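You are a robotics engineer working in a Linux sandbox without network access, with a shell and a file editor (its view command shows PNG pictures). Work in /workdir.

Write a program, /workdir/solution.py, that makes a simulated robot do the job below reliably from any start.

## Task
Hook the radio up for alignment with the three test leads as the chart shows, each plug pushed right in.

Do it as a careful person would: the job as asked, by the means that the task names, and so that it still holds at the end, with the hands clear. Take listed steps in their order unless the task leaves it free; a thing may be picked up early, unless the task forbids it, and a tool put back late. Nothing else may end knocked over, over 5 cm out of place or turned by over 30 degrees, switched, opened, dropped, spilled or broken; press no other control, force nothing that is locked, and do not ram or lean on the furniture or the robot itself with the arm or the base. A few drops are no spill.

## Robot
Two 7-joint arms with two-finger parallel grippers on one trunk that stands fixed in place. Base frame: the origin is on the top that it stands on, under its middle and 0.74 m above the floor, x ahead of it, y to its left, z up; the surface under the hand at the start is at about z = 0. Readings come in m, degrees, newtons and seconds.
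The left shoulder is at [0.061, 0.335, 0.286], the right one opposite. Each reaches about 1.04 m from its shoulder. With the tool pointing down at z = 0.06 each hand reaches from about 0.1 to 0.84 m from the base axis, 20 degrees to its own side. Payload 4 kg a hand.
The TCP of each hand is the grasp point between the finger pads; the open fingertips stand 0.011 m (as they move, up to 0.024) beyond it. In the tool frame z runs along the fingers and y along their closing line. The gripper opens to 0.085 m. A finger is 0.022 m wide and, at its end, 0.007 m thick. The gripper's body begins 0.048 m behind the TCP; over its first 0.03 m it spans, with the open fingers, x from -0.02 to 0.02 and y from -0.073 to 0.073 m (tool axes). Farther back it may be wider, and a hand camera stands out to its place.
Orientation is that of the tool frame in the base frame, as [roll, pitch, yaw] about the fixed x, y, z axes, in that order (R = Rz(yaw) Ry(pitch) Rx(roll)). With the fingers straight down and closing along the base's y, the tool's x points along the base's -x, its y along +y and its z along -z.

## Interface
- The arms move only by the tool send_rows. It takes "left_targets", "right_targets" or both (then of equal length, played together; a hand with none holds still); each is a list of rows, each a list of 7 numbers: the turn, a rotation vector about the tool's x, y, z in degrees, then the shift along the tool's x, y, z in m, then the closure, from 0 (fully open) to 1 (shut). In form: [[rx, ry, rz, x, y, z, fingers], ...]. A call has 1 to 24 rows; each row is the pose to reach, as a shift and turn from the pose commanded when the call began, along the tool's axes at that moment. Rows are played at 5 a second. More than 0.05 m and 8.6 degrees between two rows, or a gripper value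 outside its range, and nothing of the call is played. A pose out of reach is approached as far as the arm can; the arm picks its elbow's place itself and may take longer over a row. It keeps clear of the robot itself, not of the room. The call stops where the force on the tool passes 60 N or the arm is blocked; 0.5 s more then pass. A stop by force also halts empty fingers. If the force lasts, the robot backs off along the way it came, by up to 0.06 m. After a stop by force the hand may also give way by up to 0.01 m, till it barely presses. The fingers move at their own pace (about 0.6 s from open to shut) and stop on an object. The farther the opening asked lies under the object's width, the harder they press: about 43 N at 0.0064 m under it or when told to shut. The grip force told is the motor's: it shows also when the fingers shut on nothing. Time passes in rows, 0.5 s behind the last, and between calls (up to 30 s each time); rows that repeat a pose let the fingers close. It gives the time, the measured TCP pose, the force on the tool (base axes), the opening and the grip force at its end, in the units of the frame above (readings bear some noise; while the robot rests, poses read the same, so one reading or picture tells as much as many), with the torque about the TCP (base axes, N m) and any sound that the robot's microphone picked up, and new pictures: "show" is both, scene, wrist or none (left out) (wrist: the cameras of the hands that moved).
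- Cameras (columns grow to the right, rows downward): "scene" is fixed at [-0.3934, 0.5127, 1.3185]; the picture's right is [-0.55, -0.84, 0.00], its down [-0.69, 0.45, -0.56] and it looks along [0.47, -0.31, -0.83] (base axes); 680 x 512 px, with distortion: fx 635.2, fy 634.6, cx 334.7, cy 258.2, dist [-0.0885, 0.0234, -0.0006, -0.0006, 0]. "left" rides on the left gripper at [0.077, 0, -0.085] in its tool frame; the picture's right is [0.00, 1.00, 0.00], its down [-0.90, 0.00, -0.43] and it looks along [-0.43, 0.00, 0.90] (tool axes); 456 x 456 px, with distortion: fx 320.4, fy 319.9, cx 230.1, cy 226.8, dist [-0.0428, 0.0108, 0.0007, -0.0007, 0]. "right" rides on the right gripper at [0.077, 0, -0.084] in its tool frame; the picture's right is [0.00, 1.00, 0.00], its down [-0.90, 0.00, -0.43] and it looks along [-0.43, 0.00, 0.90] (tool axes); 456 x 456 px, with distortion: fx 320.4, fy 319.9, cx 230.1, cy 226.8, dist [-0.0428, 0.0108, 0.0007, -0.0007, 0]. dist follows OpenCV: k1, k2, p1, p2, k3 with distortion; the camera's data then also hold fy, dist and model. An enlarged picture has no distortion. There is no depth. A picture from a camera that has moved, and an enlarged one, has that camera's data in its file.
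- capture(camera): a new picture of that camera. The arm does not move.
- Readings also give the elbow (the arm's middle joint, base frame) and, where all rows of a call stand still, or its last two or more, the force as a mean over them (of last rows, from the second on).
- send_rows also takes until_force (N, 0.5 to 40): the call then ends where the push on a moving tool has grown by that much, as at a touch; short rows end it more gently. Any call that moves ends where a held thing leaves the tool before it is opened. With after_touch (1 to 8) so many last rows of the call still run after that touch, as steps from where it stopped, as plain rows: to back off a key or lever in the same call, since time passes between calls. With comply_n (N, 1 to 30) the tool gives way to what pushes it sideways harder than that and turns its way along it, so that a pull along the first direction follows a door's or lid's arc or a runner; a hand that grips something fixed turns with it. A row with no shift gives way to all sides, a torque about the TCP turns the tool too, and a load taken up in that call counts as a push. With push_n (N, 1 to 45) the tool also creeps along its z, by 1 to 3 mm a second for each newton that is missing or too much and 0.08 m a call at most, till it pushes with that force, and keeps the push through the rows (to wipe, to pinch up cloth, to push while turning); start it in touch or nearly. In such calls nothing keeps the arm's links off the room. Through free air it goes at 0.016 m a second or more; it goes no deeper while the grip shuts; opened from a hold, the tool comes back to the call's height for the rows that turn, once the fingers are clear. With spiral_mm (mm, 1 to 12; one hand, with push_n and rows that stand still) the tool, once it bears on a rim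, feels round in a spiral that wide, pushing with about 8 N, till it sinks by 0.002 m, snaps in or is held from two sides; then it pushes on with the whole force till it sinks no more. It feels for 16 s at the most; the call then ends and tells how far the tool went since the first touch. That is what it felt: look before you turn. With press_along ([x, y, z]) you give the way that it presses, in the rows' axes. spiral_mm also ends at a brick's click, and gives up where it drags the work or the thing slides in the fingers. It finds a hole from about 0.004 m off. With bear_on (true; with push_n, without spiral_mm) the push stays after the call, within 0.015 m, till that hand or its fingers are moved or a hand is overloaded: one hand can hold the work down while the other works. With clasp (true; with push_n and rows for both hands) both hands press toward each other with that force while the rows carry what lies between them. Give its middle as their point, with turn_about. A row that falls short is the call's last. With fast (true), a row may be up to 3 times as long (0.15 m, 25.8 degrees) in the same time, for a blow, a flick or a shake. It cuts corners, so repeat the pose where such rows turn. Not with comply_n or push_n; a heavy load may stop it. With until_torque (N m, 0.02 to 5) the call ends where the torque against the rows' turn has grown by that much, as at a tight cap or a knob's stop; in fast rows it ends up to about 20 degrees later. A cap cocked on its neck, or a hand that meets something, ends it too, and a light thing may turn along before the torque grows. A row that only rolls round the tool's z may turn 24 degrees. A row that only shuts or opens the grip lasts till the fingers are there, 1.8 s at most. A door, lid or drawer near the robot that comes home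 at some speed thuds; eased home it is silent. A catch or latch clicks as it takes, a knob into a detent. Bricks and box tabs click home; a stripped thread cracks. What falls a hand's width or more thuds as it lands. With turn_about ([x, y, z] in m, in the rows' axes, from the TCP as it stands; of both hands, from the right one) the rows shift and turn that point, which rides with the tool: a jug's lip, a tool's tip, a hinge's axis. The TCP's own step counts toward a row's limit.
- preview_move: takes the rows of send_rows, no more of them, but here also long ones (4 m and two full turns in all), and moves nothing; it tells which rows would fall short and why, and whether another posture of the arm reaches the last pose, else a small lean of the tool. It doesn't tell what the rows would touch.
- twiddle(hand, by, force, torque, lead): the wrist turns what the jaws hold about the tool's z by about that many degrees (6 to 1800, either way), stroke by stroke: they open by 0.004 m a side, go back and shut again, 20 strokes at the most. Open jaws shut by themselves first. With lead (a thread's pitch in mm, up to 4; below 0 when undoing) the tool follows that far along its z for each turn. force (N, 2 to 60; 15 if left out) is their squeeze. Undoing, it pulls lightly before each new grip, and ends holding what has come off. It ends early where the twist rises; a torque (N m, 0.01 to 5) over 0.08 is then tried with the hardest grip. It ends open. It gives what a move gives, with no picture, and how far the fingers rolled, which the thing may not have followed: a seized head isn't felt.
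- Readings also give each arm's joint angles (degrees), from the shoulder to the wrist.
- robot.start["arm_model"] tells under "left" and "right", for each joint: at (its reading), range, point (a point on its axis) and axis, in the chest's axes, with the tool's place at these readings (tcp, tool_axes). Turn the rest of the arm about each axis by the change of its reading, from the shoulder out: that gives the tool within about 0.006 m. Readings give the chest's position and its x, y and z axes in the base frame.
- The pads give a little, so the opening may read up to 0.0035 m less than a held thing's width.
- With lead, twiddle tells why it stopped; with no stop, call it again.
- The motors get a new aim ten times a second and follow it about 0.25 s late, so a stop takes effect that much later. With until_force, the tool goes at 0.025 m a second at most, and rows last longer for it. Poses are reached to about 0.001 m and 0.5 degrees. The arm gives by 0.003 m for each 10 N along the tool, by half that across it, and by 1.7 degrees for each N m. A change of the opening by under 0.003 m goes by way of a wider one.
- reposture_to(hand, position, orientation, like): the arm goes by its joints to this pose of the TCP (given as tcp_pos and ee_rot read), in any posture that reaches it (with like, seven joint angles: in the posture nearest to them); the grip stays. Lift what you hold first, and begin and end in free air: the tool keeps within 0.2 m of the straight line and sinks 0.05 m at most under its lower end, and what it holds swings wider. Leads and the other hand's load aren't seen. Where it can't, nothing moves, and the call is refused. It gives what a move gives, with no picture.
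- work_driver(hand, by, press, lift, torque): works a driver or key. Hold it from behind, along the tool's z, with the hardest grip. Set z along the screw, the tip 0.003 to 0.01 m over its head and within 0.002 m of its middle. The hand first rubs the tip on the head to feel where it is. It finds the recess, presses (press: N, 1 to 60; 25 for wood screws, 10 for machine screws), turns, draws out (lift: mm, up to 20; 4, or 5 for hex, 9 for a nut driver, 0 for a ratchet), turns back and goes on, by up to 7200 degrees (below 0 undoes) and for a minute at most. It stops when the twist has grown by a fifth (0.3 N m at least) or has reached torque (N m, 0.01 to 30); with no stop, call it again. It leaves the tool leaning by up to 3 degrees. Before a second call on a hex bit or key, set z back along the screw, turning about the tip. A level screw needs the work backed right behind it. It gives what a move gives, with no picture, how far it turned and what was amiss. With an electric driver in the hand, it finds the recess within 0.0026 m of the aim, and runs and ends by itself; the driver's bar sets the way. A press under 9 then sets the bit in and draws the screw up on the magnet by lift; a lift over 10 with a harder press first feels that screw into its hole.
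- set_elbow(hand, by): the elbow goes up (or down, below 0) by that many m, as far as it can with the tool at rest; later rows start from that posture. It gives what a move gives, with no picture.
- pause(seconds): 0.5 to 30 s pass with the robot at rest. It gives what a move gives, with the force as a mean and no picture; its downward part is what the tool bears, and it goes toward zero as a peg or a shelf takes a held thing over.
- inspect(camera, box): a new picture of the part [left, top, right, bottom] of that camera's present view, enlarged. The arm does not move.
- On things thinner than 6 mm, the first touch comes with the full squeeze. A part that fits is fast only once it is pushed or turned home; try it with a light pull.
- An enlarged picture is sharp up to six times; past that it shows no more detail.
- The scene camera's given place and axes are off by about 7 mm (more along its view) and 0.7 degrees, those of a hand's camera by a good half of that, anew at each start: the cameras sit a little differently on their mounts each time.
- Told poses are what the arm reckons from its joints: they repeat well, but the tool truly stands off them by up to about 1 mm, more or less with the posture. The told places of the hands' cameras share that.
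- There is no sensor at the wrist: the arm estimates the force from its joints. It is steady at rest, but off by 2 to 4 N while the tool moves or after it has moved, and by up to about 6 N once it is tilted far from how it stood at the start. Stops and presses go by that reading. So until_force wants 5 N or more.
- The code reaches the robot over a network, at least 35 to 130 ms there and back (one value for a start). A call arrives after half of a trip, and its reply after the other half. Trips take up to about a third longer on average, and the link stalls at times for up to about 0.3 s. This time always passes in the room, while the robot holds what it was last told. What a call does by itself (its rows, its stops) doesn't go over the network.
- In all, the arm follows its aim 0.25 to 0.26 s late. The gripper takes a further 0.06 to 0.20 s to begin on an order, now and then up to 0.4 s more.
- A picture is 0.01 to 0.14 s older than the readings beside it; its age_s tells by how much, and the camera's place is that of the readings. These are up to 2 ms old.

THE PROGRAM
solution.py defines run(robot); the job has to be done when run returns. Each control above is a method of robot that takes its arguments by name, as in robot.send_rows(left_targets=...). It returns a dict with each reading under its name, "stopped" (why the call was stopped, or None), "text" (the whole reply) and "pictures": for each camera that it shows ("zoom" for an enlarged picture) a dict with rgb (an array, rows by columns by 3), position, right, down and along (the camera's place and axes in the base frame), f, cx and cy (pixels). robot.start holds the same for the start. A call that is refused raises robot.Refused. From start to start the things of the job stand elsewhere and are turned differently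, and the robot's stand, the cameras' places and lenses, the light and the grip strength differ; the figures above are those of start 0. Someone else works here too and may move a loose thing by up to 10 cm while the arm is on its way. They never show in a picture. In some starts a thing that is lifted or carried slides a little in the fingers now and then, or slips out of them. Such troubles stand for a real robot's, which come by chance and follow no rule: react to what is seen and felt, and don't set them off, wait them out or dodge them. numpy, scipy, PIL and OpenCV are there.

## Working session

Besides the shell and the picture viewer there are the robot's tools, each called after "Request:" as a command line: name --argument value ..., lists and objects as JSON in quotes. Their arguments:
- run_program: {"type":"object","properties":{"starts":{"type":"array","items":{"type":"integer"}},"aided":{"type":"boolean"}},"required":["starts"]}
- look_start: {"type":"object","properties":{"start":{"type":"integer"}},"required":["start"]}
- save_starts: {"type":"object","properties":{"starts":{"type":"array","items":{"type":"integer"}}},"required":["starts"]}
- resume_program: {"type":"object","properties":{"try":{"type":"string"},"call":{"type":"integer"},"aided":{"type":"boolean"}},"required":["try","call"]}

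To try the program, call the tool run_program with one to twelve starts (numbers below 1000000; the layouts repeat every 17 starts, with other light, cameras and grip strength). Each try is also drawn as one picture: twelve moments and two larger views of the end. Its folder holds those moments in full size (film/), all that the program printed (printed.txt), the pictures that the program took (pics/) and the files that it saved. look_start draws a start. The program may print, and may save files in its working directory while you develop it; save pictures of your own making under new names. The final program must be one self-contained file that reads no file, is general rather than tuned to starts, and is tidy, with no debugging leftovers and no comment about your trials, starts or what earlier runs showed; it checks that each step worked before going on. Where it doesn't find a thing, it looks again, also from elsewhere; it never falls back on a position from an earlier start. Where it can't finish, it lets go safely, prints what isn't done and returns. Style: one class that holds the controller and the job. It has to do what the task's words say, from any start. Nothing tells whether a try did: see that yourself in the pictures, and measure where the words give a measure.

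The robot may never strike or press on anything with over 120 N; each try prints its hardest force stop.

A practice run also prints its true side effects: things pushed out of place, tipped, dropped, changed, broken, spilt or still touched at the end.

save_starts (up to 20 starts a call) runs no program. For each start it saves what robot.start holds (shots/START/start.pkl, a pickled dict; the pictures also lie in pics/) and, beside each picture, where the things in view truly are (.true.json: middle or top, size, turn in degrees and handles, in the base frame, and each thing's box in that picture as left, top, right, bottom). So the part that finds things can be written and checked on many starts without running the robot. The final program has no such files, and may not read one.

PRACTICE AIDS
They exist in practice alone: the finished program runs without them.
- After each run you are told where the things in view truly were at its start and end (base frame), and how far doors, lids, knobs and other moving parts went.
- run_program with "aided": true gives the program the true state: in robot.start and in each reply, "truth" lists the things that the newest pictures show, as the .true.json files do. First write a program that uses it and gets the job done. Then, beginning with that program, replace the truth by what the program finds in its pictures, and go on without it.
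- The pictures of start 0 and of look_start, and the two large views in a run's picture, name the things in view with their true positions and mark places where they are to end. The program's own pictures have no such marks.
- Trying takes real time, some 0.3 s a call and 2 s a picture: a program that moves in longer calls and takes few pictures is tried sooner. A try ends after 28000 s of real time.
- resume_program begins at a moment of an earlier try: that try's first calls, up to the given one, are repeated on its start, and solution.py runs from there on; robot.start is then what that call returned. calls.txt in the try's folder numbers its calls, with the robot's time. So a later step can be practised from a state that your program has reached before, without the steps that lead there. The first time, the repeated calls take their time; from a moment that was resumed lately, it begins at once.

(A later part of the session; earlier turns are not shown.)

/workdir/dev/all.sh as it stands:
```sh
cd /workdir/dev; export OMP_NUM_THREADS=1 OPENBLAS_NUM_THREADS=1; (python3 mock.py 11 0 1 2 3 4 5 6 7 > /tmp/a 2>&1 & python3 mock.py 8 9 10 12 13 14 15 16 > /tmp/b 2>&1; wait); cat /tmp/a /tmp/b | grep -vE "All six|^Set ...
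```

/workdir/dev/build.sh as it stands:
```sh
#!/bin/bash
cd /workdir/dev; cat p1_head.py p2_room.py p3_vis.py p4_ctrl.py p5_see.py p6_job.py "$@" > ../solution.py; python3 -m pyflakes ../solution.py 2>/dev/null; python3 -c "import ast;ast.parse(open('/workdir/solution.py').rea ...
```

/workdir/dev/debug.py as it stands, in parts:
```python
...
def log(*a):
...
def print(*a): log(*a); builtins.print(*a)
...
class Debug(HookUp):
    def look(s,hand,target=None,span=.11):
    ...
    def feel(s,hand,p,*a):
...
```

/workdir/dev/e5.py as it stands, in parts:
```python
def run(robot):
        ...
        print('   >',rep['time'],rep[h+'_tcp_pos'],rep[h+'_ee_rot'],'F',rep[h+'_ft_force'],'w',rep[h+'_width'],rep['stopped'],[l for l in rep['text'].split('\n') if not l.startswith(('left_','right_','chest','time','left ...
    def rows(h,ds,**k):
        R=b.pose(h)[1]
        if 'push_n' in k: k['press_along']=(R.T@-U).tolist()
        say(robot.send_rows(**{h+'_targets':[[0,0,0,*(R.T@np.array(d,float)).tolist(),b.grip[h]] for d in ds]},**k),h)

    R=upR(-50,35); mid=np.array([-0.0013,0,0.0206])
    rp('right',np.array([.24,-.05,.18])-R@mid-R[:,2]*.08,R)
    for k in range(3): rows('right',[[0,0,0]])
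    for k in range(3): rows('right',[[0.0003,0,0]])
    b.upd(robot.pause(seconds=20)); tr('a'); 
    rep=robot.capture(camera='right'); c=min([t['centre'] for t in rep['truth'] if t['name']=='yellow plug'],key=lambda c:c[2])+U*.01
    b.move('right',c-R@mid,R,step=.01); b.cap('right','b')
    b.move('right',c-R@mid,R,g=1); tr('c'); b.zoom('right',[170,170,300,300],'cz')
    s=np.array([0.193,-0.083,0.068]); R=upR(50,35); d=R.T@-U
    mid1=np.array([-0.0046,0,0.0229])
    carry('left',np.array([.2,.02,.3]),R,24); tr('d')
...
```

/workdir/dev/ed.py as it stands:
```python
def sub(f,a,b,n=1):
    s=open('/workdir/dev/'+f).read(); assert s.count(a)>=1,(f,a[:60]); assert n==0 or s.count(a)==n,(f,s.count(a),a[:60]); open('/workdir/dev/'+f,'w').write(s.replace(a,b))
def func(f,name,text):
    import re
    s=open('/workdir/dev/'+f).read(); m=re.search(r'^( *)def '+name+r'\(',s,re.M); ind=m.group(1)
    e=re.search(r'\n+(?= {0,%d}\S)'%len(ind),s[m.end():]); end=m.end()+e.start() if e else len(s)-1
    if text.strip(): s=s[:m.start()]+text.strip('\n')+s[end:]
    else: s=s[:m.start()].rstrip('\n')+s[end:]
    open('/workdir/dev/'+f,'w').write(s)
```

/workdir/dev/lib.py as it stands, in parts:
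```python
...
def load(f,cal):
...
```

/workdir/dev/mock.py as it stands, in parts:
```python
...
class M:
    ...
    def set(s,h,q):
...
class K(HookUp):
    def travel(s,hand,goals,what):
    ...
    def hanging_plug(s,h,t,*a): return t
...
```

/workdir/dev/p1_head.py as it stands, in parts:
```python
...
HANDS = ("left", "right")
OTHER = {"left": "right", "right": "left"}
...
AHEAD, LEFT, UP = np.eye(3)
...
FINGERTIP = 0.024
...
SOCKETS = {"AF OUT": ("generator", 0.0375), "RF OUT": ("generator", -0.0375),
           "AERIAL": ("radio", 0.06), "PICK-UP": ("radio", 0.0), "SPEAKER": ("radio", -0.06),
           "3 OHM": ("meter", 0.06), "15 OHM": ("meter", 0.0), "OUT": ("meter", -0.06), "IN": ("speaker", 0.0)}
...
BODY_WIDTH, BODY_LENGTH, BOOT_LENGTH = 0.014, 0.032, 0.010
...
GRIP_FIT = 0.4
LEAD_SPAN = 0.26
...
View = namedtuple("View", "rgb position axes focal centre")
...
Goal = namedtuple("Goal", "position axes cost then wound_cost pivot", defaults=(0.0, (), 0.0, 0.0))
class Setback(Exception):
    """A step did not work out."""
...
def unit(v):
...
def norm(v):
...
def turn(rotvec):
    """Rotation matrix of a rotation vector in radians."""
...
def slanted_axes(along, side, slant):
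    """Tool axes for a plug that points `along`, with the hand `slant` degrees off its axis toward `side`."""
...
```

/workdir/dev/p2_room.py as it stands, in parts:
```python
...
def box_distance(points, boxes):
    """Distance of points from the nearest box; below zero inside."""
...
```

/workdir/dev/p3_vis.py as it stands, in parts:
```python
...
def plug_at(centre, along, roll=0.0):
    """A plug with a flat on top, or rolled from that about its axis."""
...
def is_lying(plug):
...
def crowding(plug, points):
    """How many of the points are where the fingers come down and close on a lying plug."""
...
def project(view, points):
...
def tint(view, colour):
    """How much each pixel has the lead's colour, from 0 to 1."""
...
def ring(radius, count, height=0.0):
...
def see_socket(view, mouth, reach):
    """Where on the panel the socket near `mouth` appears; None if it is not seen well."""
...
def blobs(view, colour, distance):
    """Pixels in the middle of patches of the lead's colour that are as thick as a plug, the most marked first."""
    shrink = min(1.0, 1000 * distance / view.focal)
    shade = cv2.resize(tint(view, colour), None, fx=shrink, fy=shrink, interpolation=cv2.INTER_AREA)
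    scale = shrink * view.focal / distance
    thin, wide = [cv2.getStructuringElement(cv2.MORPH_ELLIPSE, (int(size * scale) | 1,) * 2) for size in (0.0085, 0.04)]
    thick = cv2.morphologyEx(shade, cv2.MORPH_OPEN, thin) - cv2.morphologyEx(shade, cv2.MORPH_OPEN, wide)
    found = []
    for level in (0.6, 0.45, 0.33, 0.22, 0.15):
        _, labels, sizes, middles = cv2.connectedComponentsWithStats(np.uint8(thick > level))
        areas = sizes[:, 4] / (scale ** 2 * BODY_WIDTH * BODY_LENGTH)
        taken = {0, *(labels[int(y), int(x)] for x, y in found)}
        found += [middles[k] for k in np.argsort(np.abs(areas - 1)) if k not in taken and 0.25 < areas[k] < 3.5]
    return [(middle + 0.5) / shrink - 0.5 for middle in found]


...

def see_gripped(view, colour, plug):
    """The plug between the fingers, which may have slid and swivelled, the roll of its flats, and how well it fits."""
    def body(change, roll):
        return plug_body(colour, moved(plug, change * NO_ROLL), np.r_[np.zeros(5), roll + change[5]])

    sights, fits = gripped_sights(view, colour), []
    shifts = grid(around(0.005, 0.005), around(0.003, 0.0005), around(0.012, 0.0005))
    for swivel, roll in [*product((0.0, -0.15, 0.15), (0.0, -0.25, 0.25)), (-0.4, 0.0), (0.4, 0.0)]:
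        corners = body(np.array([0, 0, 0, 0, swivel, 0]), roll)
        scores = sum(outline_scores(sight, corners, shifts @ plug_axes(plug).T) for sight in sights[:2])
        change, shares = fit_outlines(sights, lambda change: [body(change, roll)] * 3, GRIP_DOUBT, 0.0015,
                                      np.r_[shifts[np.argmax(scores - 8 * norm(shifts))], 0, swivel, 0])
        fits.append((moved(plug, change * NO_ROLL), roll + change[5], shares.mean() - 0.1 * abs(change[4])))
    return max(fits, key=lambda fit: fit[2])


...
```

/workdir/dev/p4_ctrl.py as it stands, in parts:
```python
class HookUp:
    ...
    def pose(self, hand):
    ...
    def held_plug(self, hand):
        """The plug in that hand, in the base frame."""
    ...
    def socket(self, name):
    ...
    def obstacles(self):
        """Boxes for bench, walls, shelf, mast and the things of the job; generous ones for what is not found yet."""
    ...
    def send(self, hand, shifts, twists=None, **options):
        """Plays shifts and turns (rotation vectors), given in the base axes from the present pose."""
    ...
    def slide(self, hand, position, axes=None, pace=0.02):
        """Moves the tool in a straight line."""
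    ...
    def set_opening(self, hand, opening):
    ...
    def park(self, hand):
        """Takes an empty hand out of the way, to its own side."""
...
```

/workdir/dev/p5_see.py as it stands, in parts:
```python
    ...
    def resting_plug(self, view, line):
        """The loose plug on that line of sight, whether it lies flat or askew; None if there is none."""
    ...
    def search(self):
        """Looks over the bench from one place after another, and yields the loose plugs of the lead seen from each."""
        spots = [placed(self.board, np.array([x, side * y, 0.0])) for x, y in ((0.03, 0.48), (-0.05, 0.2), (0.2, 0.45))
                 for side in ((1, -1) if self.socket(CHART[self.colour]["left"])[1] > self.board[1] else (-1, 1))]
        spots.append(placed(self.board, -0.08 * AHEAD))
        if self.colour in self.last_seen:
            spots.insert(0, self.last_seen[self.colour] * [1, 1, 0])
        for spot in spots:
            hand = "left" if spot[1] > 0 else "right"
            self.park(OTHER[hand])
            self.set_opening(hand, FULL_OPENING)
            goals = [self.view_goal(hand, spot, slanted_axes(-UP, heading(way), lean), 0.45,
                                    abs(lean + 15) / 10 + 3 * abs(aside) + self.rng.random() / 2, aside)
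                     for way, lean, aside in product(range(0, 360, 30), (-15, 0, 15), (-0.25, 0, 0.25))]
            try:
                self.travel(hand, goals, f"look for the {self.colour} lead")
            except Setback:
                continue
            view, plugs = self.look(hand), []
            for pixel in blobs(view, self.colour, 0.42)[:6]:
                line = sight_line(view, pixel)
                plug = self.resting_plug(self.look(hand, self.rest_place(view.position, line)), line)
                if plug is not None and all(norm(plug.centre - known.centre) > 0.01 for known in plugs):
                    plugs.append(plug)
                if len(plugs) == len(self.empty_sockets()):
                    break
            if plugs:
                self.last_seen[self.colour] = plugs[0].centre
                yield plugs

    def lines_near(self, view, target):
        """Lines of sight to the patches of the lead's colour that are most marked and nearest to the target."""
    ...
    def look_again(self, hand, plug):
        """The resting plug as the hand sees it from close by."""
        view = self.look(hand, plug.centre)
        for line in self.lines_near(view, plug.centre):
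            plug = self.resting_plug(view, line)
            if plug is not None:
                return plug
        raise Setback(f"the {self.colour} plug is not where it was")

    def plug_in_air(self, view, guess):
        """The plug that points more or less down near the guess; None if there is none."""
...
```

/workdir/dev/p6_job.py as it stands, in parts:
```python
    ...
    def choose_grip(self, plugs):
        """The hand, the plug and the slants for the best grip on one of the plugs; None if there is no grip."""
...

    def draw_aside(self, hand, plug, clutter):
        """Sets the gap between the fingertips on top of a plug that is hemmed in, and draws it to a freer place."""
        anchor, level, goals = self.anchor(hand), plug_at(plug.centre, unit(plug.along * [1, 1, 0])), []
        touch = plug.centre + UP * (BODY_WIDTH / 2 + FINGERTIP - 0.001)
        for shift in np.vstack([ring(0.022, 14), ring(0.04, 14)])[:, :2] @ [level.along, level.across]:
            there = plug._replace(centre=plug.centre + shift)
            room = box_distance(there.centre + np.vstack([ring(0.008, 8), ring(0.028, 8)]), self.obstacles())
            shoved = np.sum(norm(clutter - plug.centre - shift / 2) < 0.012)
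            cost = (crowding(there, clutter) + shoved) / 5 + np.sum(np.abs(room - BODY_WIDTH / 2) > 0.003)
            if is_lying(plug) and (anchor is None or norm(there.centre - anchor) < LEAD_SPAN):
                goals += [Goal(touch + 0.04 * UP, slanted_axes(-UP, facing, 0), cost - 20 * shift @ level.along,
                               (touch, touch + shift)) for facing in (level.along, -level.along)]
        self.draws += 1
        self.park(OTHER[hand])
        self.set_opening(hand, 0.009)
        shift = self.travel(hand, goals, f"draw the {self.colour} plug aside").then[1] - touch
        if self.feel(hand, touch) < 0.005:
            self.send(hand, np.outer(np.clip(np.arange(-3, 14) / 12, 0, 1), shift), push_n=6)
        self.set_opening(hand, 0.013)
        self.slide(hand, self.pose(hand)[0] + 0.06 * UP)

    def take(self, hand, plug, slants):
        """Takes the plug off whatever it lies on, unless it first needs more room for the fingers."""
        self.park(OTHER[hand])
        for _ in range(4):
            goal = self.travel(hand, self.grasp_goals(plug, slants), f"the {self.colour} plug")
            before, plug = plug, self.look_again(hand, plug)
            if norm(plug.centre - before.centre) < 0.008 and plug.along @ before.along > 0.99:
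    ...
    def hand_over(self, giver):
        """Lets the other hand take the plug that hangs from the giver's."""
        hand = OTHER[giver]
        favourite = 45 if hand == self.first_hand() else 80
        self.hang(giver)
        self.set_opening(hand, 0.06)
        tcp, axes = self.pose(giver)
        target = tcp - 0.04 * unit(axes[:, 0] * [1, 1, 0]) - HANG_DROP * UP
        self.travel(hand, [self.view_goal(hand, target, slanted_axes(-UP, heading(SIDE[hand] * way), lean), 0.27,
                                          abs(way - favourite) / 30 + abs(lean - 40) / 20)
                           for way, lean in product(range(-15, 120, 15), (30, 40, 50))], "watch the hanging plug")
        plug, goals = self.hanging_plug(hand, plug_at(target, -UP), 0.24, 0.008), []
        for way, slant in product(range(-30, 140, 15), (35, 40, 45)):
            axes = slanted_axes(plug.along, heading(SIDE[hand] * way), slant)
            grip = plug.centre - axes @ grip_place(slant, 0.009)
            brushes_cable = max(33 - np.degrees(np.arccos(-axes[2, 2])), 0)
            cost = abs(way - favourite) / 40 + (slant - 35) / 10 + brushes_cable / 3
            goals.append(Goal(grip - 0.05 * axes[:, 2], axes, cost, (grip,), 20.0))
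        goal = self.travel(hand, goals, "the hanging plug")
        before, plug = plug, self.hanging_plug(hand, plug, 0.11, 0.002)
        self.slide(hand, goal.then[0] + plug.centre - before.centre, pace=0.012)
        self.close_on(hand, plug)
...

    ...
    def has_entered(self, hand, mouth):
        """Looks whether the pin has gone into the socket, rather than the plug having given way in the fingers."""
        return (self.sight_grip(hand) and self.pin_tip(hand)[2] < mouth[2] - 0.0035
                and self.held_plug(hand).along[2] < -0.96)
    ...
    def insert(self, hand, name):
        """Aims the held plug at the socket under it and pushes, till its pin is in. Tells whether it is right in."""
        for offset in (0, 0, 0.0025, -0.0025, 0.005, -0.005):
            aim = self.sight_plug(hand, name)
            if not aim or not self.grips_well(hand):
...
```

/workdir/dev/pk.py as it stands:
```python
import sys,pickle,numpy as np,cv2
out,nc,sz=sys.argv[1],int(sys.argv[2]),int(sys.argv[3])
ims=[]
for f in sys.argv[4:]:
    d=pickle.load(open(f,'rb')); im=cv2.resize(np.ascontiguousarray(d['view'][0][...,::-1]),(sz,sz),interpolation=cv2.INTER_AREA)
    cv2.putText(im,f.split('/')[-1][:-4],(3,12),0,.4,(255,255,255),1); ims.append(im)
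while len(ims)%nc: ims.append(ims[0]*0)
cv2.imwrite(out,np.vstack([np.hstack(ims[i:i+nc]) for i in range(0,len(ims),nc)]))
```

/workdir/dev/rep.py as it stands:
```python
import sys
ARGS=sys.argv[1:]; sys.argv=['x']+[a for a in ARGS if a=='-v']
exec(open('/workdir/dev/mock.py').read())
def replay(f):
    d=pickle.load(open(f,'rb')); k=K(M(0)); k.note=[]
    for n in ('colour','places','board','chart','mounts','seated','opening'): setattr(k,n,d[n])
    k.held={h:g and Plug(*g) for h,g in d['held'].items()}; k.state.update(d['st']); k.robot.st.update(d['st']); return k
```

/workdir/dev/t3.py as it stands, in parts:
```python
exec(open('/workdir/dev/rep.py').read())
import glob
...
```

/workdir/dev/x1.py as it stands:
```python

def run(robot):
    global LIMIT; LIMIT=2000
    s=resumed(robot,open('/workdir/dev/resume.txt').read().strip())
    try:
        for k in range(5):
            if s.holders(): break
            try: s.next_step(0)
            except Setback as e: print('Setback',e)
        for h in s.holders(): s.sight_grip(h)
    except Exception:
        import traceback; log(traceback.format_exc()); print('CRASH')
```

Request:
resume_program --try "024_start306" --call 153 --aided true

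```text
start 306: the program ran to its end; ended at 771 s after 297 calls; force stops 0; side effects: none; picture: runs/033_start306/film.png
truly, at the start (base frame, m): red test lead middle [0.27, 0.414, 0.003]; red plug middle [0.16, 0.415, 0.007], turned -88.0 degrees; red plug middle [0.162, 0.36, 0.007], turned -88.0 degrees; yellow test lead middle [0.376, 0.29, 0.003]; yellow plug middle [0.282, 0.374, 0.007], turned -120.0 degrees; yellow plug middle [0.254, 0.326, 0.007], turned -119.0 degrees; blue test lead middle [0.402, -0.556, 0.003]; blue plug middle [0.279, -0.527, 0.007], turned -91.0 degrees; blue plug middle [0.278, -0.582, 0.007], turned -91.0 degrees; hook-up chart middle [0.446, -0.091, 0.133], turned -89.0 degrees; signal generator middle [0.239, 0.155, 0.046], turned -91.0 degrees; output meter middle [0.229, -0.22, 0.046], turned -91.0 degrees; portable radio middle [0.234, -0.025, 0.046], turned -91.0 degrees; test board middle [0.232, -0.113, 0.006], turned -91.0 degrees; test speaker middle [0.225, -0.39, 0.04], turned -91.0 degrees
truly, at the end (base frame, m): red test lead middle [0.27, 0.414, 0.003]; red plug middle [0.16, 0.415, 0.007], turned -88.0 degrees; red plug middle [0.162, 0.36, 0.007], turned -88.0 degrees; yellow test lead middle [0.185, -0.132, 0.088]; yellow plug middle [0.14, -0.093, 0.007], turned -10.0 degrees; yellow plug middle [0.19, -0.219, 0.074], turned 62.0 degrees; blue test lead middle [0.239, -0.326, 0.102]; blue plug middle [0.188, -0.279, 0.074], turned 167.0 degrees; blue plug middle [0.185, -0.389, 0.074], turned 39.0 degrees; test speaker middle [0.225, -0.39, 0.04], turned -91.0 degrees; signal generator middle [0.239, 0.155, 0.046], turned -91.0 degrees; output meter middle [0.23, -0.22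, 0.046], turned -91.0 degrees
Setback no yellow plug is found where a hand can grip it
Setback no yellow plug is found where a hand can grip it
Setback no yellow plug is found where a hand can grip it
Setback no yellow plug is found where a hand can grip it
Setback no yellow plug is found where a hand can grip it
```

```bash
cd /workdir && cut -c1-190 $(ls -d runs/03*_start306 | tail -1)/log.txt | grep -v "search left $\| take " | head -60
```

```text
 STEP after call 151 yellow
  #152 285.1 right look for the yellow lead [ 0.13  -0.171  0.351] way -60 q [ 39 -33 -11 120  -9  78  12] w 0.0853 cpu 0.4
    look 154 search right 
    look 155 search right [([0.14, -0.093, 0.007], 90), ([0.19, -0.219, 0.074], 0)]
      see_plug [ 191.2 -198.2  132.8] [0.61 0.79 0.  ] 0.16
      see_plug [ 189.4 -217.    80.3] [-0.    0.01 -1.  ] 0.57
    look 156 search right [([0.14, -0.093, 0.007], 90), ([0.19, -0.219, 0.074], 0)]
      see_plug [136.5 -99.6   7. ] [0.17 0.98 0.  ] 0.94
  #158 296.4 right its rest [ 0.302 -0.45   0.34 ] way 45 q [ -3  -6  21 106   2  80 -22] w 0.0087 cpu 0.4
  #161 303.5 left look for the yellow lead [0.23  0.298 0.35 ] way 60 q [-16 -25 -28 115   3  82 -71] w 0.0853 cpu 0.4
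    look 164 search left [([0.14, -0.093, 0.007], 90), ([0.19, -0.219, 0.074], 0)]
      see_plug [143.1 -96.9  15.2] [-0.49 -0.87  0.  ] 0.20
      see_plug [ 134.5 -111.1    1.4] [ 0.17  0.98 -0.04] 0.00
    look 165 search left [([0.14, -0.093, 0.007], 90), ([0.19, -0.219, 0.074], 0)]
      see_plug [256.2 558.4   6.8] [ 0.16  0.99 -0.  ] 0.06
      see_plug [239.7 539.8  35. ] [ 0.95 -0.13  0.28] 0.00
  #166 308.9 right look for the yellow lead [ 0.205 -0.527  0.351] way 60 q [-10 -24  22 117  17  73 -31] w 0.0853 cpu 0.5
    look 168 search right 
    look 169 search right [([0.14, -0.093, 0.007], 90), ([0.19, -0.219, 0.074], 0)]
      see_plug [ 141.6 -120.8   18.9] [ 0.18  0.98 -0.  ] 0.52
      see_plug [ 138.2 -105.4    3.8] [0.18 0.98 0.01] 0.63
  #174 324.8 left look for the yellow lead [0.118 0.134 0.35 ] way -30 q [ 25 -31 -32 116  -9  77 -24] w 0.0853 cpu 0.5
    look 177 search left [([0.14, -0.093, 0.007], 90), ([0.19, -0.219, 0.074], 0)]
      see_plug [ 136.9 -100.1   12.3] [0.18 0.98 0.  ] 0.86
  #179 333.0 left its rest [0.3   0.45  0.339] way 45 q [-10  -6  15 106   1  80 -20] w 0.0345 cpu 0.5
  #183 343.8 right look for the yellow lead [ 0.21  -0.245  0.351] way 120 q [ -24  -14  -47  107   -1   94 -141] w 0.0853 cpu 0.5
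    look 185 search right 
    look 186 search right [([0.14, -0.093, 0.007], 90), ([0.19, -0.219, 0.074], 0)]
      see_plug [ 137.3 -111.8   15.8] [0.18 0.98 0.  ] 0.58
      see_plug [ 134.5 -101.9   -6.5] [0.19 0.98 0.04] 0.74
  #189 353.9 right its rest [ 0.299 -0.451  0.339] way -180 q [ -48   -6  -18  105   -2   80 -150] w 0.0096 cpu 0.5
  #192 361.2 left look for the yellow lead [0.363 0.335 0.349] way -0 q [  3 -12   3 111   1  66   0] w 0.0853 cpu 0.4
    look 195 search left [([0.14, -0.093, 0.007], 90), ([0.19, -0.219, 0.074], 0)]
      see_plug [513.6 575.6  55.9] [ 0.2  -0.98 -0.  ] 0.24
      see_plug [525.4 579.8  44.6] [-0.91 -0.34 -0.25] 0.26
    look 196 search left [([0.14, -0.093, 0.007], 90), ([0.19, -0.219, 0.074], 0)]
      see_plug [561.8 581.3  57.2] [ 0.92 -0.39  0.  ] 0.08
      see_plug [550.9 566.6  80.1] [ 0.65 -0.65  0.39] 0.08
    look 197 search left [([0.14, -0.093, 0.007], 90), ([0.19, -0.219, 0.074], 0)]
      see_plug [ 80.9 553.3   7.2] [ 1.   -0.01  0.01] 0.33
      see_plug [ 92.9 541.2  32.1] [ 0.89  0.2  -0.41] 0.36
    look 198 search left [([0.14, -0.093, 0.007], 90), ([0.19, -0.219, 0.074], 0)]
      see_plug [ 70.5 552.4  29.9] [-0.41 -0.91  0.  ] 0.12
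      see_plug [ 45.8 564.9  29.9] [-0.12 -0.98 -0.13] 0.28
    look 199 search left [([0.14, -0.093, 0.007], 90), ([0.19, -0.219, 0.074], 0)]
      see_plug [304.4  70.2  52.5] [-0.41 -0.91 -0.  ] 0.27
      see_plug [301.2  63.1  42.8] [-0.38 -0.84  0.39] 0.26
  #200 373.7 right look for the yellow lead [ 0.376 -0.503  0.35 ] way 60 q [-28  -2  -7 102  10  68 -42] w 0.0853 cpu 0.4
    look 203 search right 
    look 204 search right [([0.14, -0.093, 0.007], 90), ([0.19, -0.219, 0.074], 0)]
      see_plug [ 208.1 -232.7   87.9] [0.83 0.56 0.01] 0.00
      see_plug [ 194.9 -228.6   73. ] [ 0.52 -0.79  0.32] 0.28
    look 205 search right [([0.14, -0.093, 0.007], 90), ([0.19, -0.219, 0.074], 0)]
      see_plug [ 398.6 -302.1  114.9] [-0.63 -0.78 -0.  ] 0.25
      see_plug [ 398.8 -339.   177.5] [ 0.   -0.58 -0.81] 0.32
    look 206 search right [([0.14, -0.093, 0.007], 90), ([0.19, -0.219, 0.074], 0)]
      see_plug [ 405.1 -217.7  114.9] [-0.83  0.56 -0.  ] 0.18
      see_plug [ 398.  -293.7  183.9] [ 0.02 -1.    0.06] 0.33
    look 207 search right [([0.14, -0.093, 0.007], 90), ([0.19, -0.219, 0.074], 0)]
      see_plug [ 303.5 -130.    31.6] [ 0.25 -0.97 -0.01] 0.31
```

```bash
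cd /workdir && D=runs/032_start35004; python3 dev/pk.py dev/v.png 3 420 $D/d088* $D/d097* $D/d107* $D/d120* $D/d130* $D/d138*; ls -la dev/v.png; cat > dev/t.py <<'E'
exec(open('/workdir/dev/lib.py').read())
for f in sorted(glob.glob('/workdir/runs/032_start35004/d*look_again*'))+glob.glob('/workdir/runs/029_start35004/d089*'):
    d=pickle.load(open(f,'rb')); view=View(*d['view']); view=view._replace(rgb=np.float32(view.rgb)); c=project(view,d['target']).astype(int)
    print(f[-26:],view.rgb.shape,view.rgb.mean((0,1)),view.rgb[c[1],c[0]],cv2.cvtColor(view.rgb,cv2.COLOR_RGB2HSV)[c[1],c[0]],tint(view,'yellow')[c[1],c[0]])
E
python3 dev/t.py
```

```text
-rw-r--r-- 1 agent agent 1347707 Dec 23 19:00 dev/v.png
4/d088_look_again_left.pkl (456, 456, 3) [142.85 150.72 128.54] [255. 255. 191.] [ 60.     0.25 255.  ] 0.0653559
4/d097_look_again_left.pkl (456, 456, 3) [131.22 137.79 117.28] [249. 240. 172.] [ 52.99   0.31 249.  ] 0.17022994
4/d120_look_again_left.pkl (456, 456, 3) [131.05 140.95 120.24] [255. 248. 179.] [ 54.47   0.3  255.  ] 0.16352077
4/d122_look_again_left.pkl (456, 456, 3) [140.   154.84 132.92] [255. 255. 193.] [ 60.     0.24 255.  ] 0.048693784
4/d130_look_again_left.pkl (456, 456, 3) [133.72 144.03 122.82] [254. 251. 184.] [ 57.43   0.28 254.  ] 0.1091466
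4/d138_look_again_left.pkl (456, 456, 3) [130.73 140.56 119.84] [255. 246. 178.] [ 52.99   0.3  255.  ] 0.15088037
4/d089_look_again_left.pkl (456, 456, 3) [114.26 119.35  99.33] [255. 229. 135.] [ 47.     0.47 255.  ] 0.4303314
```

View /workdir/dev/v.png

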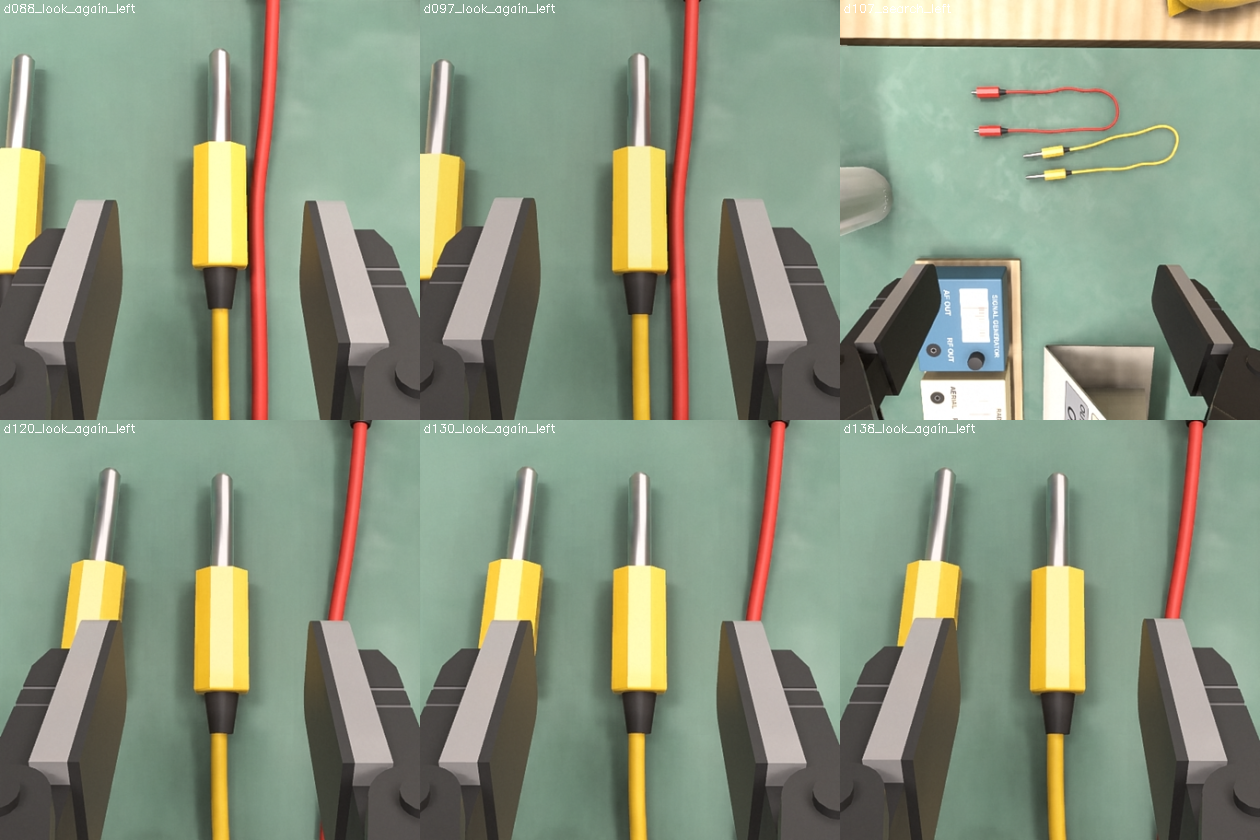

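```bash
cd /workdir && cp dev/p3_vis.py /tmp/p3_before.py && python3 - <<'E'
import sys; sys.path.insert(0,'dev')
from ed import *
sub('p3_vis.py','''    shade = cv2.resize(tint(view, colour), None, fx=shrink, fy=shrink, interpolation=cv2.INTER_AREA)
''','''    shade, light = [cv2.resize(image, None, fx=shrink, fy=shrink, interpolation=cv2.INTER_AREA)
                    for image in (tint(view, colour), view.rgb.max(2))]
''')
sub('p3_vis.py','''    thick = cv2.morphologyEx(shade, cv2.MORPH_OPEN, thin)''','''    shade = np.where(light > 220, cv2.morphologyEx(shade, cv2.MORPH_CLOSE, thin), shade)  # glints have no colour
    thick = cv2.morphologyEx(shade, cv2.MORPH_OPEN, thin)''')
E
cat > dev/expo.py <<'E'
exec(open('/workdir/dev/rep.py').read())
import re,glob,collections
def gained(view,g): return view._replace(rgb=np.float32(np.clip(np.float32(view.rgb)*g,0,255)))
G=[1,1.35,1.7,.55,np.array([1.12,1,.85]),np.array([.88,1,1.15])]
stat=collections.defaultdict(lambda:np.zeros((2,len(G)),int))
for D in ARGS:
    L=open(D+'/log.txt').read().splitlines(); wide=None; seen=set()
    for i,l in enumerate(L[:-1]):
        m=re.match(r'\s+look (\d+) (\w+) (\w+)',l)
        if not m or m[2] not in('search','look_again','hanging_plug','sight_grip','sight_plug'): continue
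        f=f'{D}/d{int(m[1]):03d}_{m[2]}_{m[3]}.pkl'; d=pickle.load(open(f,'rb')); view=View(*d['view']); col=d['colour']; kind=m[2]
        if kind=='search' and d['target'] is None: wide=view; continue
        if (kind,col) in seen: continue
        k=replay(f)
        if 'see_plug' in L[i+1]:
            v=[float(x) for x in re.findall(r'-?\d+\.\d*',L[i+1])]
            if v[6]<.6: continue
            p=plug_at(np.array(v[:3])/1000,unit(v[3:6]))
        elif 'see_gripped' not in L[i+1]: continue
        seen.add((kind,col))
        for j,g in enumerate(G):
            w=gained(view,g); k.look=lambda *a:w; res={}
            if kind=='search':
                res['blob']=any(norm(px-project(wide,p.centre))<10 for px in blobs(gained(wide,g),col,.42)[:6])
                r=k.resting_plug(w,unit(p.centre-w.position)); res[kind]=r is not None and norm(r.centre-p.centre)<.003 and r.along@p.along>.99
            elif kind=='look_again':
                try: r=k.look_again(m[3],p); res[kind]=norm(r.centre-p.centre)<.002 and r.along@p.along>.99
                except Setback: res[kind]=False
            elif kind=='hanging_plug':
                r=k.plug_in_air(w,plug_at(d['target'],-UP)); res[kind]=r is not None and norm(r.centre-p.centre)<.012
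            else:
                r,roll,fit=see_gripped(w,col,k.held_plug(m[3]))
                if j==0: p=r
                res[kind]=fit>GRIP_FIT and norm(r.centre-p.centre)<.002 and r.along@p.along>.998
                if kind=='sight_plug':
                    n=min(SOCKETS,key=lambda n:norm(k.socket(n)-p.centre)); s=see_socket(w,k.socket(n),.012)
                    if j==0: s0=s
                    res['socket']=s is not None and norm(s-s0)<.0007
            for key,ok in res.items():
                stat[key,col][:,j]+=[not ok,1]
for key in sorted(stat): print(key,stat[key][0],'of',stat[key][1,0])
E
export OMP_NUM_THREADS=1 OPENBLAS_NUM_THREADS=1; cd dev; time (python3 expo.py ../runs/029_start3[1-6]* > /tmp/a 2>&1 & python3 expo.py ../runs/029_start{3[7-9],4,1}* > /tmp/b 2>&1; wait); paste /tmp/a /tmp/b
```

```text
Traceback (most recent call last):	Traceback (most recent call last):
  File "/workdir/dev/expo.py", line 27, in <module>	  File "/workdir/dev/expo.py", line 27, in <module>
    try: r=k.look_again(m[3],p); res[kind]=norm(r.centre-p.centre)<.002 and r.along@p.along>.99	    try: r=k.look_again(m[3],p); res[kind]=norm(r.centre-p.centre)<.002 and r.along@p.along>.99
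  File "<string>", line 50, in look_again	  File "<string>", line 50, in look_again
AttributeError: 'K' object has no attribute 'P'	AttributeError: 'K' object has no attribute 'P'
real	0m2.581s
user	0m4.582s
sys	0m0.203s
```

```bash
cd /workdir/dev && sed -i 's/r=k.look_again(m\[3\],p)/r=HookUp.look_again(k,m[3],p)/' expo.py; cat mock.py | cut -c1-220; export OMP_NUM_THREADS=1 OPENBLAS_NUM_THREADS=1; time (python3 expo.py ../runs/029_start3[1-6]* > /tmp/a 2>&1 & python3 expo.py ../runs/029_start{3[7-9],4,1}* > /tmp/b 2>&1; wait); paste /tmp/a /tmp/b
```

```text
import sys,pickle,json,time,numpy as np
exec(compile(''.join(open(f'/workdir/dev/{_f}.py').read() for _f in 'p1_head p2_room p3_vis p4_ctrl p5_see p6_job'.split()),'/workdir/solution.py','exec'))
np.set_printoptions(suppress=True,precision=3,linewidth=200)
Rot=Rotation; V='-v' in sys.argv
class M:
    class Refused(Exception): pass
    def __init__(s,i):
        s.start=pickle.load(open(f'/workdir/shots/{i%17}/start.pkl','rb')); s.arms={h:read_arm(s.start,h) for h in HANDS}; s.st=dict(s.start)
        th={}
        for c in ['scene','left','right']:
            for t in json.load(open(f'/workdir/shots/{i%17}/pics/000_{c}.true.json'))['things']: th[(t['name'],tuple(t['centre']))]=t
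        s.T=list(th.values()); s.st['text']='snap'; s.st['stopped']=None
    def set(s,h,q):
        p,R,_,_=arm_frames(s.arms[h],q); s.st[h+'_tcp_pos']=p[0].round(4).tolist(); s.st[h+'_ee_rot']=Rot.from_matrix(R[0]).as_euler('xyz',degrees=True).tolist(); s.st[h+'_joint angles']=np.ravel(q).round(2).tolist()
    def send_rows(s,**k):
        for h in HANDS:
            if h+'_targets' in k:
                r=np.array(k[h+'_targets']); q=np.array(s.st[h+'_joint angles']); p,R,_,_=arm_frames(s.arms[h],q)
                d=np.diff(np.vstack([np.zeros(7),r]),axis=0); assert len(r)<=24 and norm(d[:,3:6]).max()<.05 and norm(d[:,:3]).max()<8.6,(len(r),norm(d[:,3:6]).max(),norm(d[:,:3]).max())
                T,ok=arm_follow(s.arms[h],q,(p+r[:,3:6]@R[0].T)[None],(R[0]@Rot.from_rotvec(r[:,:3],degrees=True).as_matrix())[None]); s.set(h,T[0,-1]); s.st[h+'_width']=max(.014,.085*(1-r[-1,6])); s.st['time']=round(s.s
                if joint_room(s.arms[h],T).min()<1: print('   LIMIT')
        return s.st
    def reposture_to(s,hand,position,orientation,like): s.rp=True; s.set(hand,np.array(like)); s.st['time']+=3; return s.st
    def pause(s,**k): return s.st
class K(HookUp):
    def travel(s,hand,goals,what):
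        s.robot.rp=False
        try: g=super().travel(hand,goals,what)
        except Setback: s.note.append('NOWAY:'+what); raise
        A=s.pose(hand)[1]; way=SIDE[hand]*np.degrees(np.arctan2(A[1,0],A[0,0]))
        if s.robot.rp and s.held[hand] is not None: s.note.append('*'+what[:4])
        if V: print(f"  {s.state['time']} {hand} {what} {s.pose(hand)[0]} way {way:.0f} q {s.joints(hand).round().astype(int)}")
        if what in SOCKETS or what.startswith(('offer','the hanging','watch ','lay')) and 'the hanging' not in what[2:]: s.note.append(f"{what.replace('watch ','w')[:5]}{way:.0f}"+(f"/{abs(s.pose(hand)[0][1]-s.socket(wha
        return g
    def survey(s):
        s.note=[]
        for t in s.robot.T:
            pl=np.array([*t['centre'][:2],t.get('yaw',0)+90])
            if t['name']=='hook-up chart': s.chart=np.r_[placed(pl,np.array([-.0965,0,0]))[:2],pl[2]]
            for k in INSTRUMENTS:
                if k in t['name']: s.board=np.r_[placed(pl,-LEFT*INSTRUMENTS[k][0])[:2],pl[2]]
        for k in INSTRUMENTS: s.places[k]=np.r_[placed(s.board,LEFT*INSTRUMENTS[k][0])[:2],s.board[2]]
        if s.chart is None: s.chart=s.board+[.115,0,0]
    def search(s):
        hand='right' if s.colour=='blue' else 'left'; s.park(OTHER[hand]); s.note.append('|')
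        P=[plug_at(np.array(t['centre'])-heading(t['yaw']+270)*(PIN_LENGTH[s.colour]-.01)/2,heading(t['yaw']+270)) for t in s.robot.T if t['name']==s.colour+' plug']
        if len(P)<2: P=[plug_at(np.array([.25,s.board[1]+SIDE[hand]*y,.007]),-AHEAD) for y in (.45,.505)]
        s.P=P
        yield P
    def look_again(s,h,p): s.note.append('out' if SIDE[h]*p.centre[1]==max(SIDE[h]*q.centre[1] for q in s.P) else 'INNER'); return p
    def hanging_plug(s,h,t,*a): return t
    def sight_grip(s,h): return True
    def follow_instrument(s,*a): pass
    def sight_plug(s,h,n,b=None): return Aim(s.socket(n),True)
    def seat(s,*a): return True
    def next_step(s,k):
        if k>2: raise KeyError
        super().next_step(k)
    def check_over(s,*a): pass
    def push_home(s,h,mouth):
        s.slide(h,s.pose(h)[0]-UP*(s.held_plug(h).centre[2]-.016-mouth[2])); return True
for i in [int(a) for a in sys.argv[1:] if a.isdigit()]:
    k=K(M(i))
    try: k.run()
    except KeyError: k.note.append('FAIL')
    print(i,f'{k.board[1]:.2f}',k.state['time'],' '.join(k.note))
('blob', 'blue') [0 0 1 0 0 0] of 6	('blob', 'blue') [0 0 0 0 1 0] of 6
('blob', 'red') [0 0 0 0 0 0] of 6	('blob', 'red') [0 0 0 0 0 0] of 6
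('blob', 'yellow') [0 0 0 0 0 0] of 6	('blob', 'yellow') [0 0 0 0 0 0] of 6
('hanging_plug', 'blue') [0 0 0 0 0 0] of 6	('hanging_plug', 'blue') [0 0 0 0 0 0] of 6
('hanging_plug', 'red') [0 0 0 0 0 0] of 5	('hanging_plug', 'red') [0 0 0 0 0 0] of 6
('hanging_plug', 'yellow') [0 0 1 0 0 1] of 6	('hanging_plug', 'yellow') [0 0 0 0 0 0] of 6
('look_again', 'blue') [0 0 0 0 3 0] of 6	('look_again', 'blue') [0 0 0 0 1 0] of 6
('look_again', 'red') [0 0 0 0 0 0] of 6	('look_again', 'red') [0 0 0 0 0 0] of 6
('look_again', 'yellow') [0 0 0 0 0 0] of 6	('look_again', 'yellow') [0 0 0 0 0 0] of 6
('search', 'blue') [0 0 0 0 0 0] of 6	('search', 'blue') [0 0 0 0 0 0] of 6
('search', 'red') [0 0 0 0 0 0] of 6	('search', 'red') [0 0 0 0 0 0] of 6
('search', 'yellow') [0 0 0 0 0 0] of 6	('search', 'yellow') [0 0 0 0 0 0] of 6
('sight_grip', 'blue') [0 0 0 0 0 0] of 6	('sight_grip', 'blue') [0 0 0 0 0 0] of 6
('sight_grip', 'red') [0 0 0 0 0 0] of 5	('sight_grip', 'red') [0 0 0 0 0 0] of 6
('sight_grip', 'yellow') [0 0 0 0 0 0] of 6	('sight_grip', 'yellow') [0 0 0 0 0 0] of 6
('sight_plug', 'blue') [0 0 0 0 0 0] of 6	('sight_plug', 'blue') [0 0 0 0 0 0] of 6
('sight_plug', 'red') [0 0 0 0 0 0] of 5	('sight_plug', 'red') [0 0 0 0 0 0] of 6
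('sight_plug', 'yellow') [0 0 0 0 0 0] of 6	('sight_plug', 'yellow') [0 0 0 0 0 0] of 6
('socket', 'blue') [0 0 0 0 0 0] of 6	('socket', 'blue') [0 0 0 0 0 0] of 6
('socket', 'red') [0 0 0 0 0 0] of 5	('socket', 'red') [0 0 0 0 0 0] of 6
('socket', 'yellow') [0 0 0 0 0 0] of 6	('socket', 'yellow') [0 0 0 0 0 0] of 6
real	2m5.214s
user	4m5.365s
sys	0m1.809s
```

```bash
cd /workdir && python3 - <<'E'
import sys; sys.path.insert(0,'dev')
from ed import *
sub('p3_vis.py','''    shade = np.where(light > 220, cv2.morphologyEx(shade, cv2.MORPH_CLOSE, thin), shade)  # glints have no colour
''','''    glints = cv2.morphologyEx(shade, cv2.MORPH_CLOSE, thin)  # a face that mirrors the light has no colour
    shade = np.where(light > 220, glints, np.maximum(shade, 0.7 * glints))
''')
sub('p5_see.py','''        for line in self.lines_near(view, plug.centre):
            plug = self.resting_plug''','''        for line in [unit(plug.centre - view.position), *self.lines_near(view, plug.centre)]:
            plug = self.resting_plug''')
sub('p5_see.py','blobs(view, self.colour, 0.42)[:6]','blobs(view, self.colour, 0.42)[:8]')
E
cd dev; export OMP_NUM_THREADS=1 OPENBLAS_NUM_THREADS=1; time (python3 expo.py ../runs/029_start3[1-6]* ../runs/022_start1[3-7]* ../runs/032*  > /tmp/a 2>&1 & python3 expo.py ../runs/029_start{3[7-9],4,1}* ../runs/022_start{19,2,7,10}* > /tmp/b 2>&1; wait); cat /tmp/a /tmp/b | grep -v "0 0 0 0 0 0"
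```

```text
('blob', 'blue') [0 0 1 0 0 0] of 11
('blob', 'yellow') [0 0 1 0 0 0] of 12
('hanging_plug', 'yellow') [0 0 1 0 0 1] of 11
('sight_plug', 'red') [0 0 0 1 1 1] of 10
real	4m33.772s
user	8m38.305s
sys	0m2.546s
```

```bash
cd /workdir && python3 - <<'E'
import sys; sys.path.insert(0,'dev')
from ed import *
func('p6_job.py','draw_aside','''
    def draw_aside(self, hand, plug, clutter):
        """Sets the gap between the fingertips on top of a plug that is hemmed in, and draws it to a freer place."""
        if not is_lying(plug):
            raise Setback(f"the fingers have no room at the {self.colour} plug")
        anchor, level, goals = self.anchor(hand), plug_at(plug.centre, unit(plug.along * [1, 1, 0])), []
        for shift in np.vstack([ring(0.022, 14), ring(0.04, 14)])[:, :2] @ [level.along, level.across]:
            there = plug._replace(centre=plug.centre + shift)
            if anchor is not None and norm(there.centre - anchor) > LEAD_SPAN:
                continue
            room = box_distance(there.centre + np.vstack([ring(0.008, 8), ring(0.035, 8)]), self.obstacles())
            shoved = np.sum(norm(clutter - plug.centre - shift / 2) < 0.012)
            cost = ((crowding(there, clutter) + shoved) / 5 + np.sum(np.abs(room - BODY_WIDTH / 2) > 0.003)
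                    - 20 * shift @ level.along)
            for facing, lean in product((level.along, -level.along), (0.0, -0.4, 0.4)):
                axes = turn(lean * level.along) @ slanted_axes(-UP, facing, 0)
                touch = plug.centre - (BODY_WIDTH / 2 + FINGERTIP - 0.001) * axes[:, 2]
                goals.append(Goal(touch + 0.04 * UP, axes, cost + 10 * abs(lean), (touch, touch + shift)))
        self.draws += 1
        self.park(OTHER[hand])
        self.set_opening(hand, 0.009)
        touch, end = self.travel(hand, goals, f"draw the {self.colour} plug aside").then
        if self.feel(hand, touch) < 0.005:
            self.send(hand, np.outer(np.clip(np.arange(-3, 14) / 12, 0, 1), end - touch), push_n=6)
        self.set_opening(hand, 0.013)
        self.slide(hand, self.pose(hand)[0] + 0.06 * UP)
''')
sub('x1.py','for k in range(5)','for k in range(3)')
sub('mock.py','    def hanging_plug(','    def look(s,*a): return None\n    def hanging_plug(')
sub('mock.py','class M:','see_clutter=lambda *a:np.zeros((0,3))\nclass M:')
E
cat > dev/t.py <<'E'
exec(open('/workdir/dev/rep.py').read())
for h in HANDS:
    k=replay('/workdir/runs/033_start306/d156_search_right.pkl'); p=plug_at(np.array([.1365,-.0996,.007]),unit([.17,.98,0]))
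    try: k.draw_aside(h,p,np.zeros((0,3))); print(h,k.pose(h))
    except Setback as e: print(e)
for dx in (0,.01,.02,.03,.04):
    k=replay('/workdir/runs/033_start306/d156_search_right.pkl'); g=k.choose_grip([p._replace(centre=p.centre-dx*AHEAD)]); print(dx,g and (g[0],g[2]))
E
python3 dev/t.py -v
```

```text
  290.3 right its rest [ 0.3  -0.45  0.34] way 45 q [  0  -7  24 106   3  80 -22]
the left hand finds no way to draw the yellow plug aside
the right hand finds no way to draw the yellow plug aside
0 None
0.01 None
0.02 None
0.03 None
0.04 None
```

```bash
cd /workdir && python3 - <<'E'
import sys; sys.path.insert(0,'dev')
from ed import *
sub('p6_job.py','''            for facing, lean in product((level.along, -level.along), (0.0, -0.4, 0.4)):
                axes = turn(lean * level.along) @ slanted_axes(-UP, facing, 0)
                touch = plug.centre - (BODY_WIDTH / 2 + FINGERTIP - 0.001) * axes[:, 2]
                goals.append(Goal(touch + 0.04 * UP, axes, cost + 10 * abs(lean), (touch, touch + shift)))
''','''            goals += [Goal(touch + 0.04 * UP, slanted_axes(-UP, facing, 0), cost, (touch, touch + shift))
                      for facing in (level.along, -level.along)]
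''')
sub('p6_job.py','''        for shift in np.vstack([ring(0.022''','''        touch = plug.centre + UP * (BODY_WIDTH / 2 + FINGERTIP - 0.001)
        for shift in np.vstack([ring(0.022''')
sub('p6_job.py','touch, end = self.travel(hand, goals, f"draw the {self.colour} plug aside").then','shift = self.travel(hand, goals, f"draw the {self.colour} plug aside").then[1] - touch')
sub('p6_job.py','end - touch), push_n','shift), push_n')
E
bash dev/build.sh debug.py; time bash dev/all.sh | grep -E "FAIL|NOWAY|Error"; cat > dev/nums.py <<'E'
import sys
b=int(sys.argv[1]); print([b+i*1000+(int(l)-(b+i*1000))%17 for i,l in enumerate(sys.argv[2:])])
E
python3 dev/nums.py 50000 1 1 1 3 3 3 0 4 11 13 15 7
```

```text
1647 ../solution.py
[50015, 51001, 52004, 53009, 54012, 55015, 56015, 57005, 58015, 59003, 60008, 61003]
real	3m55.849s
user	7m5.955s
sys	0m14.162s
```

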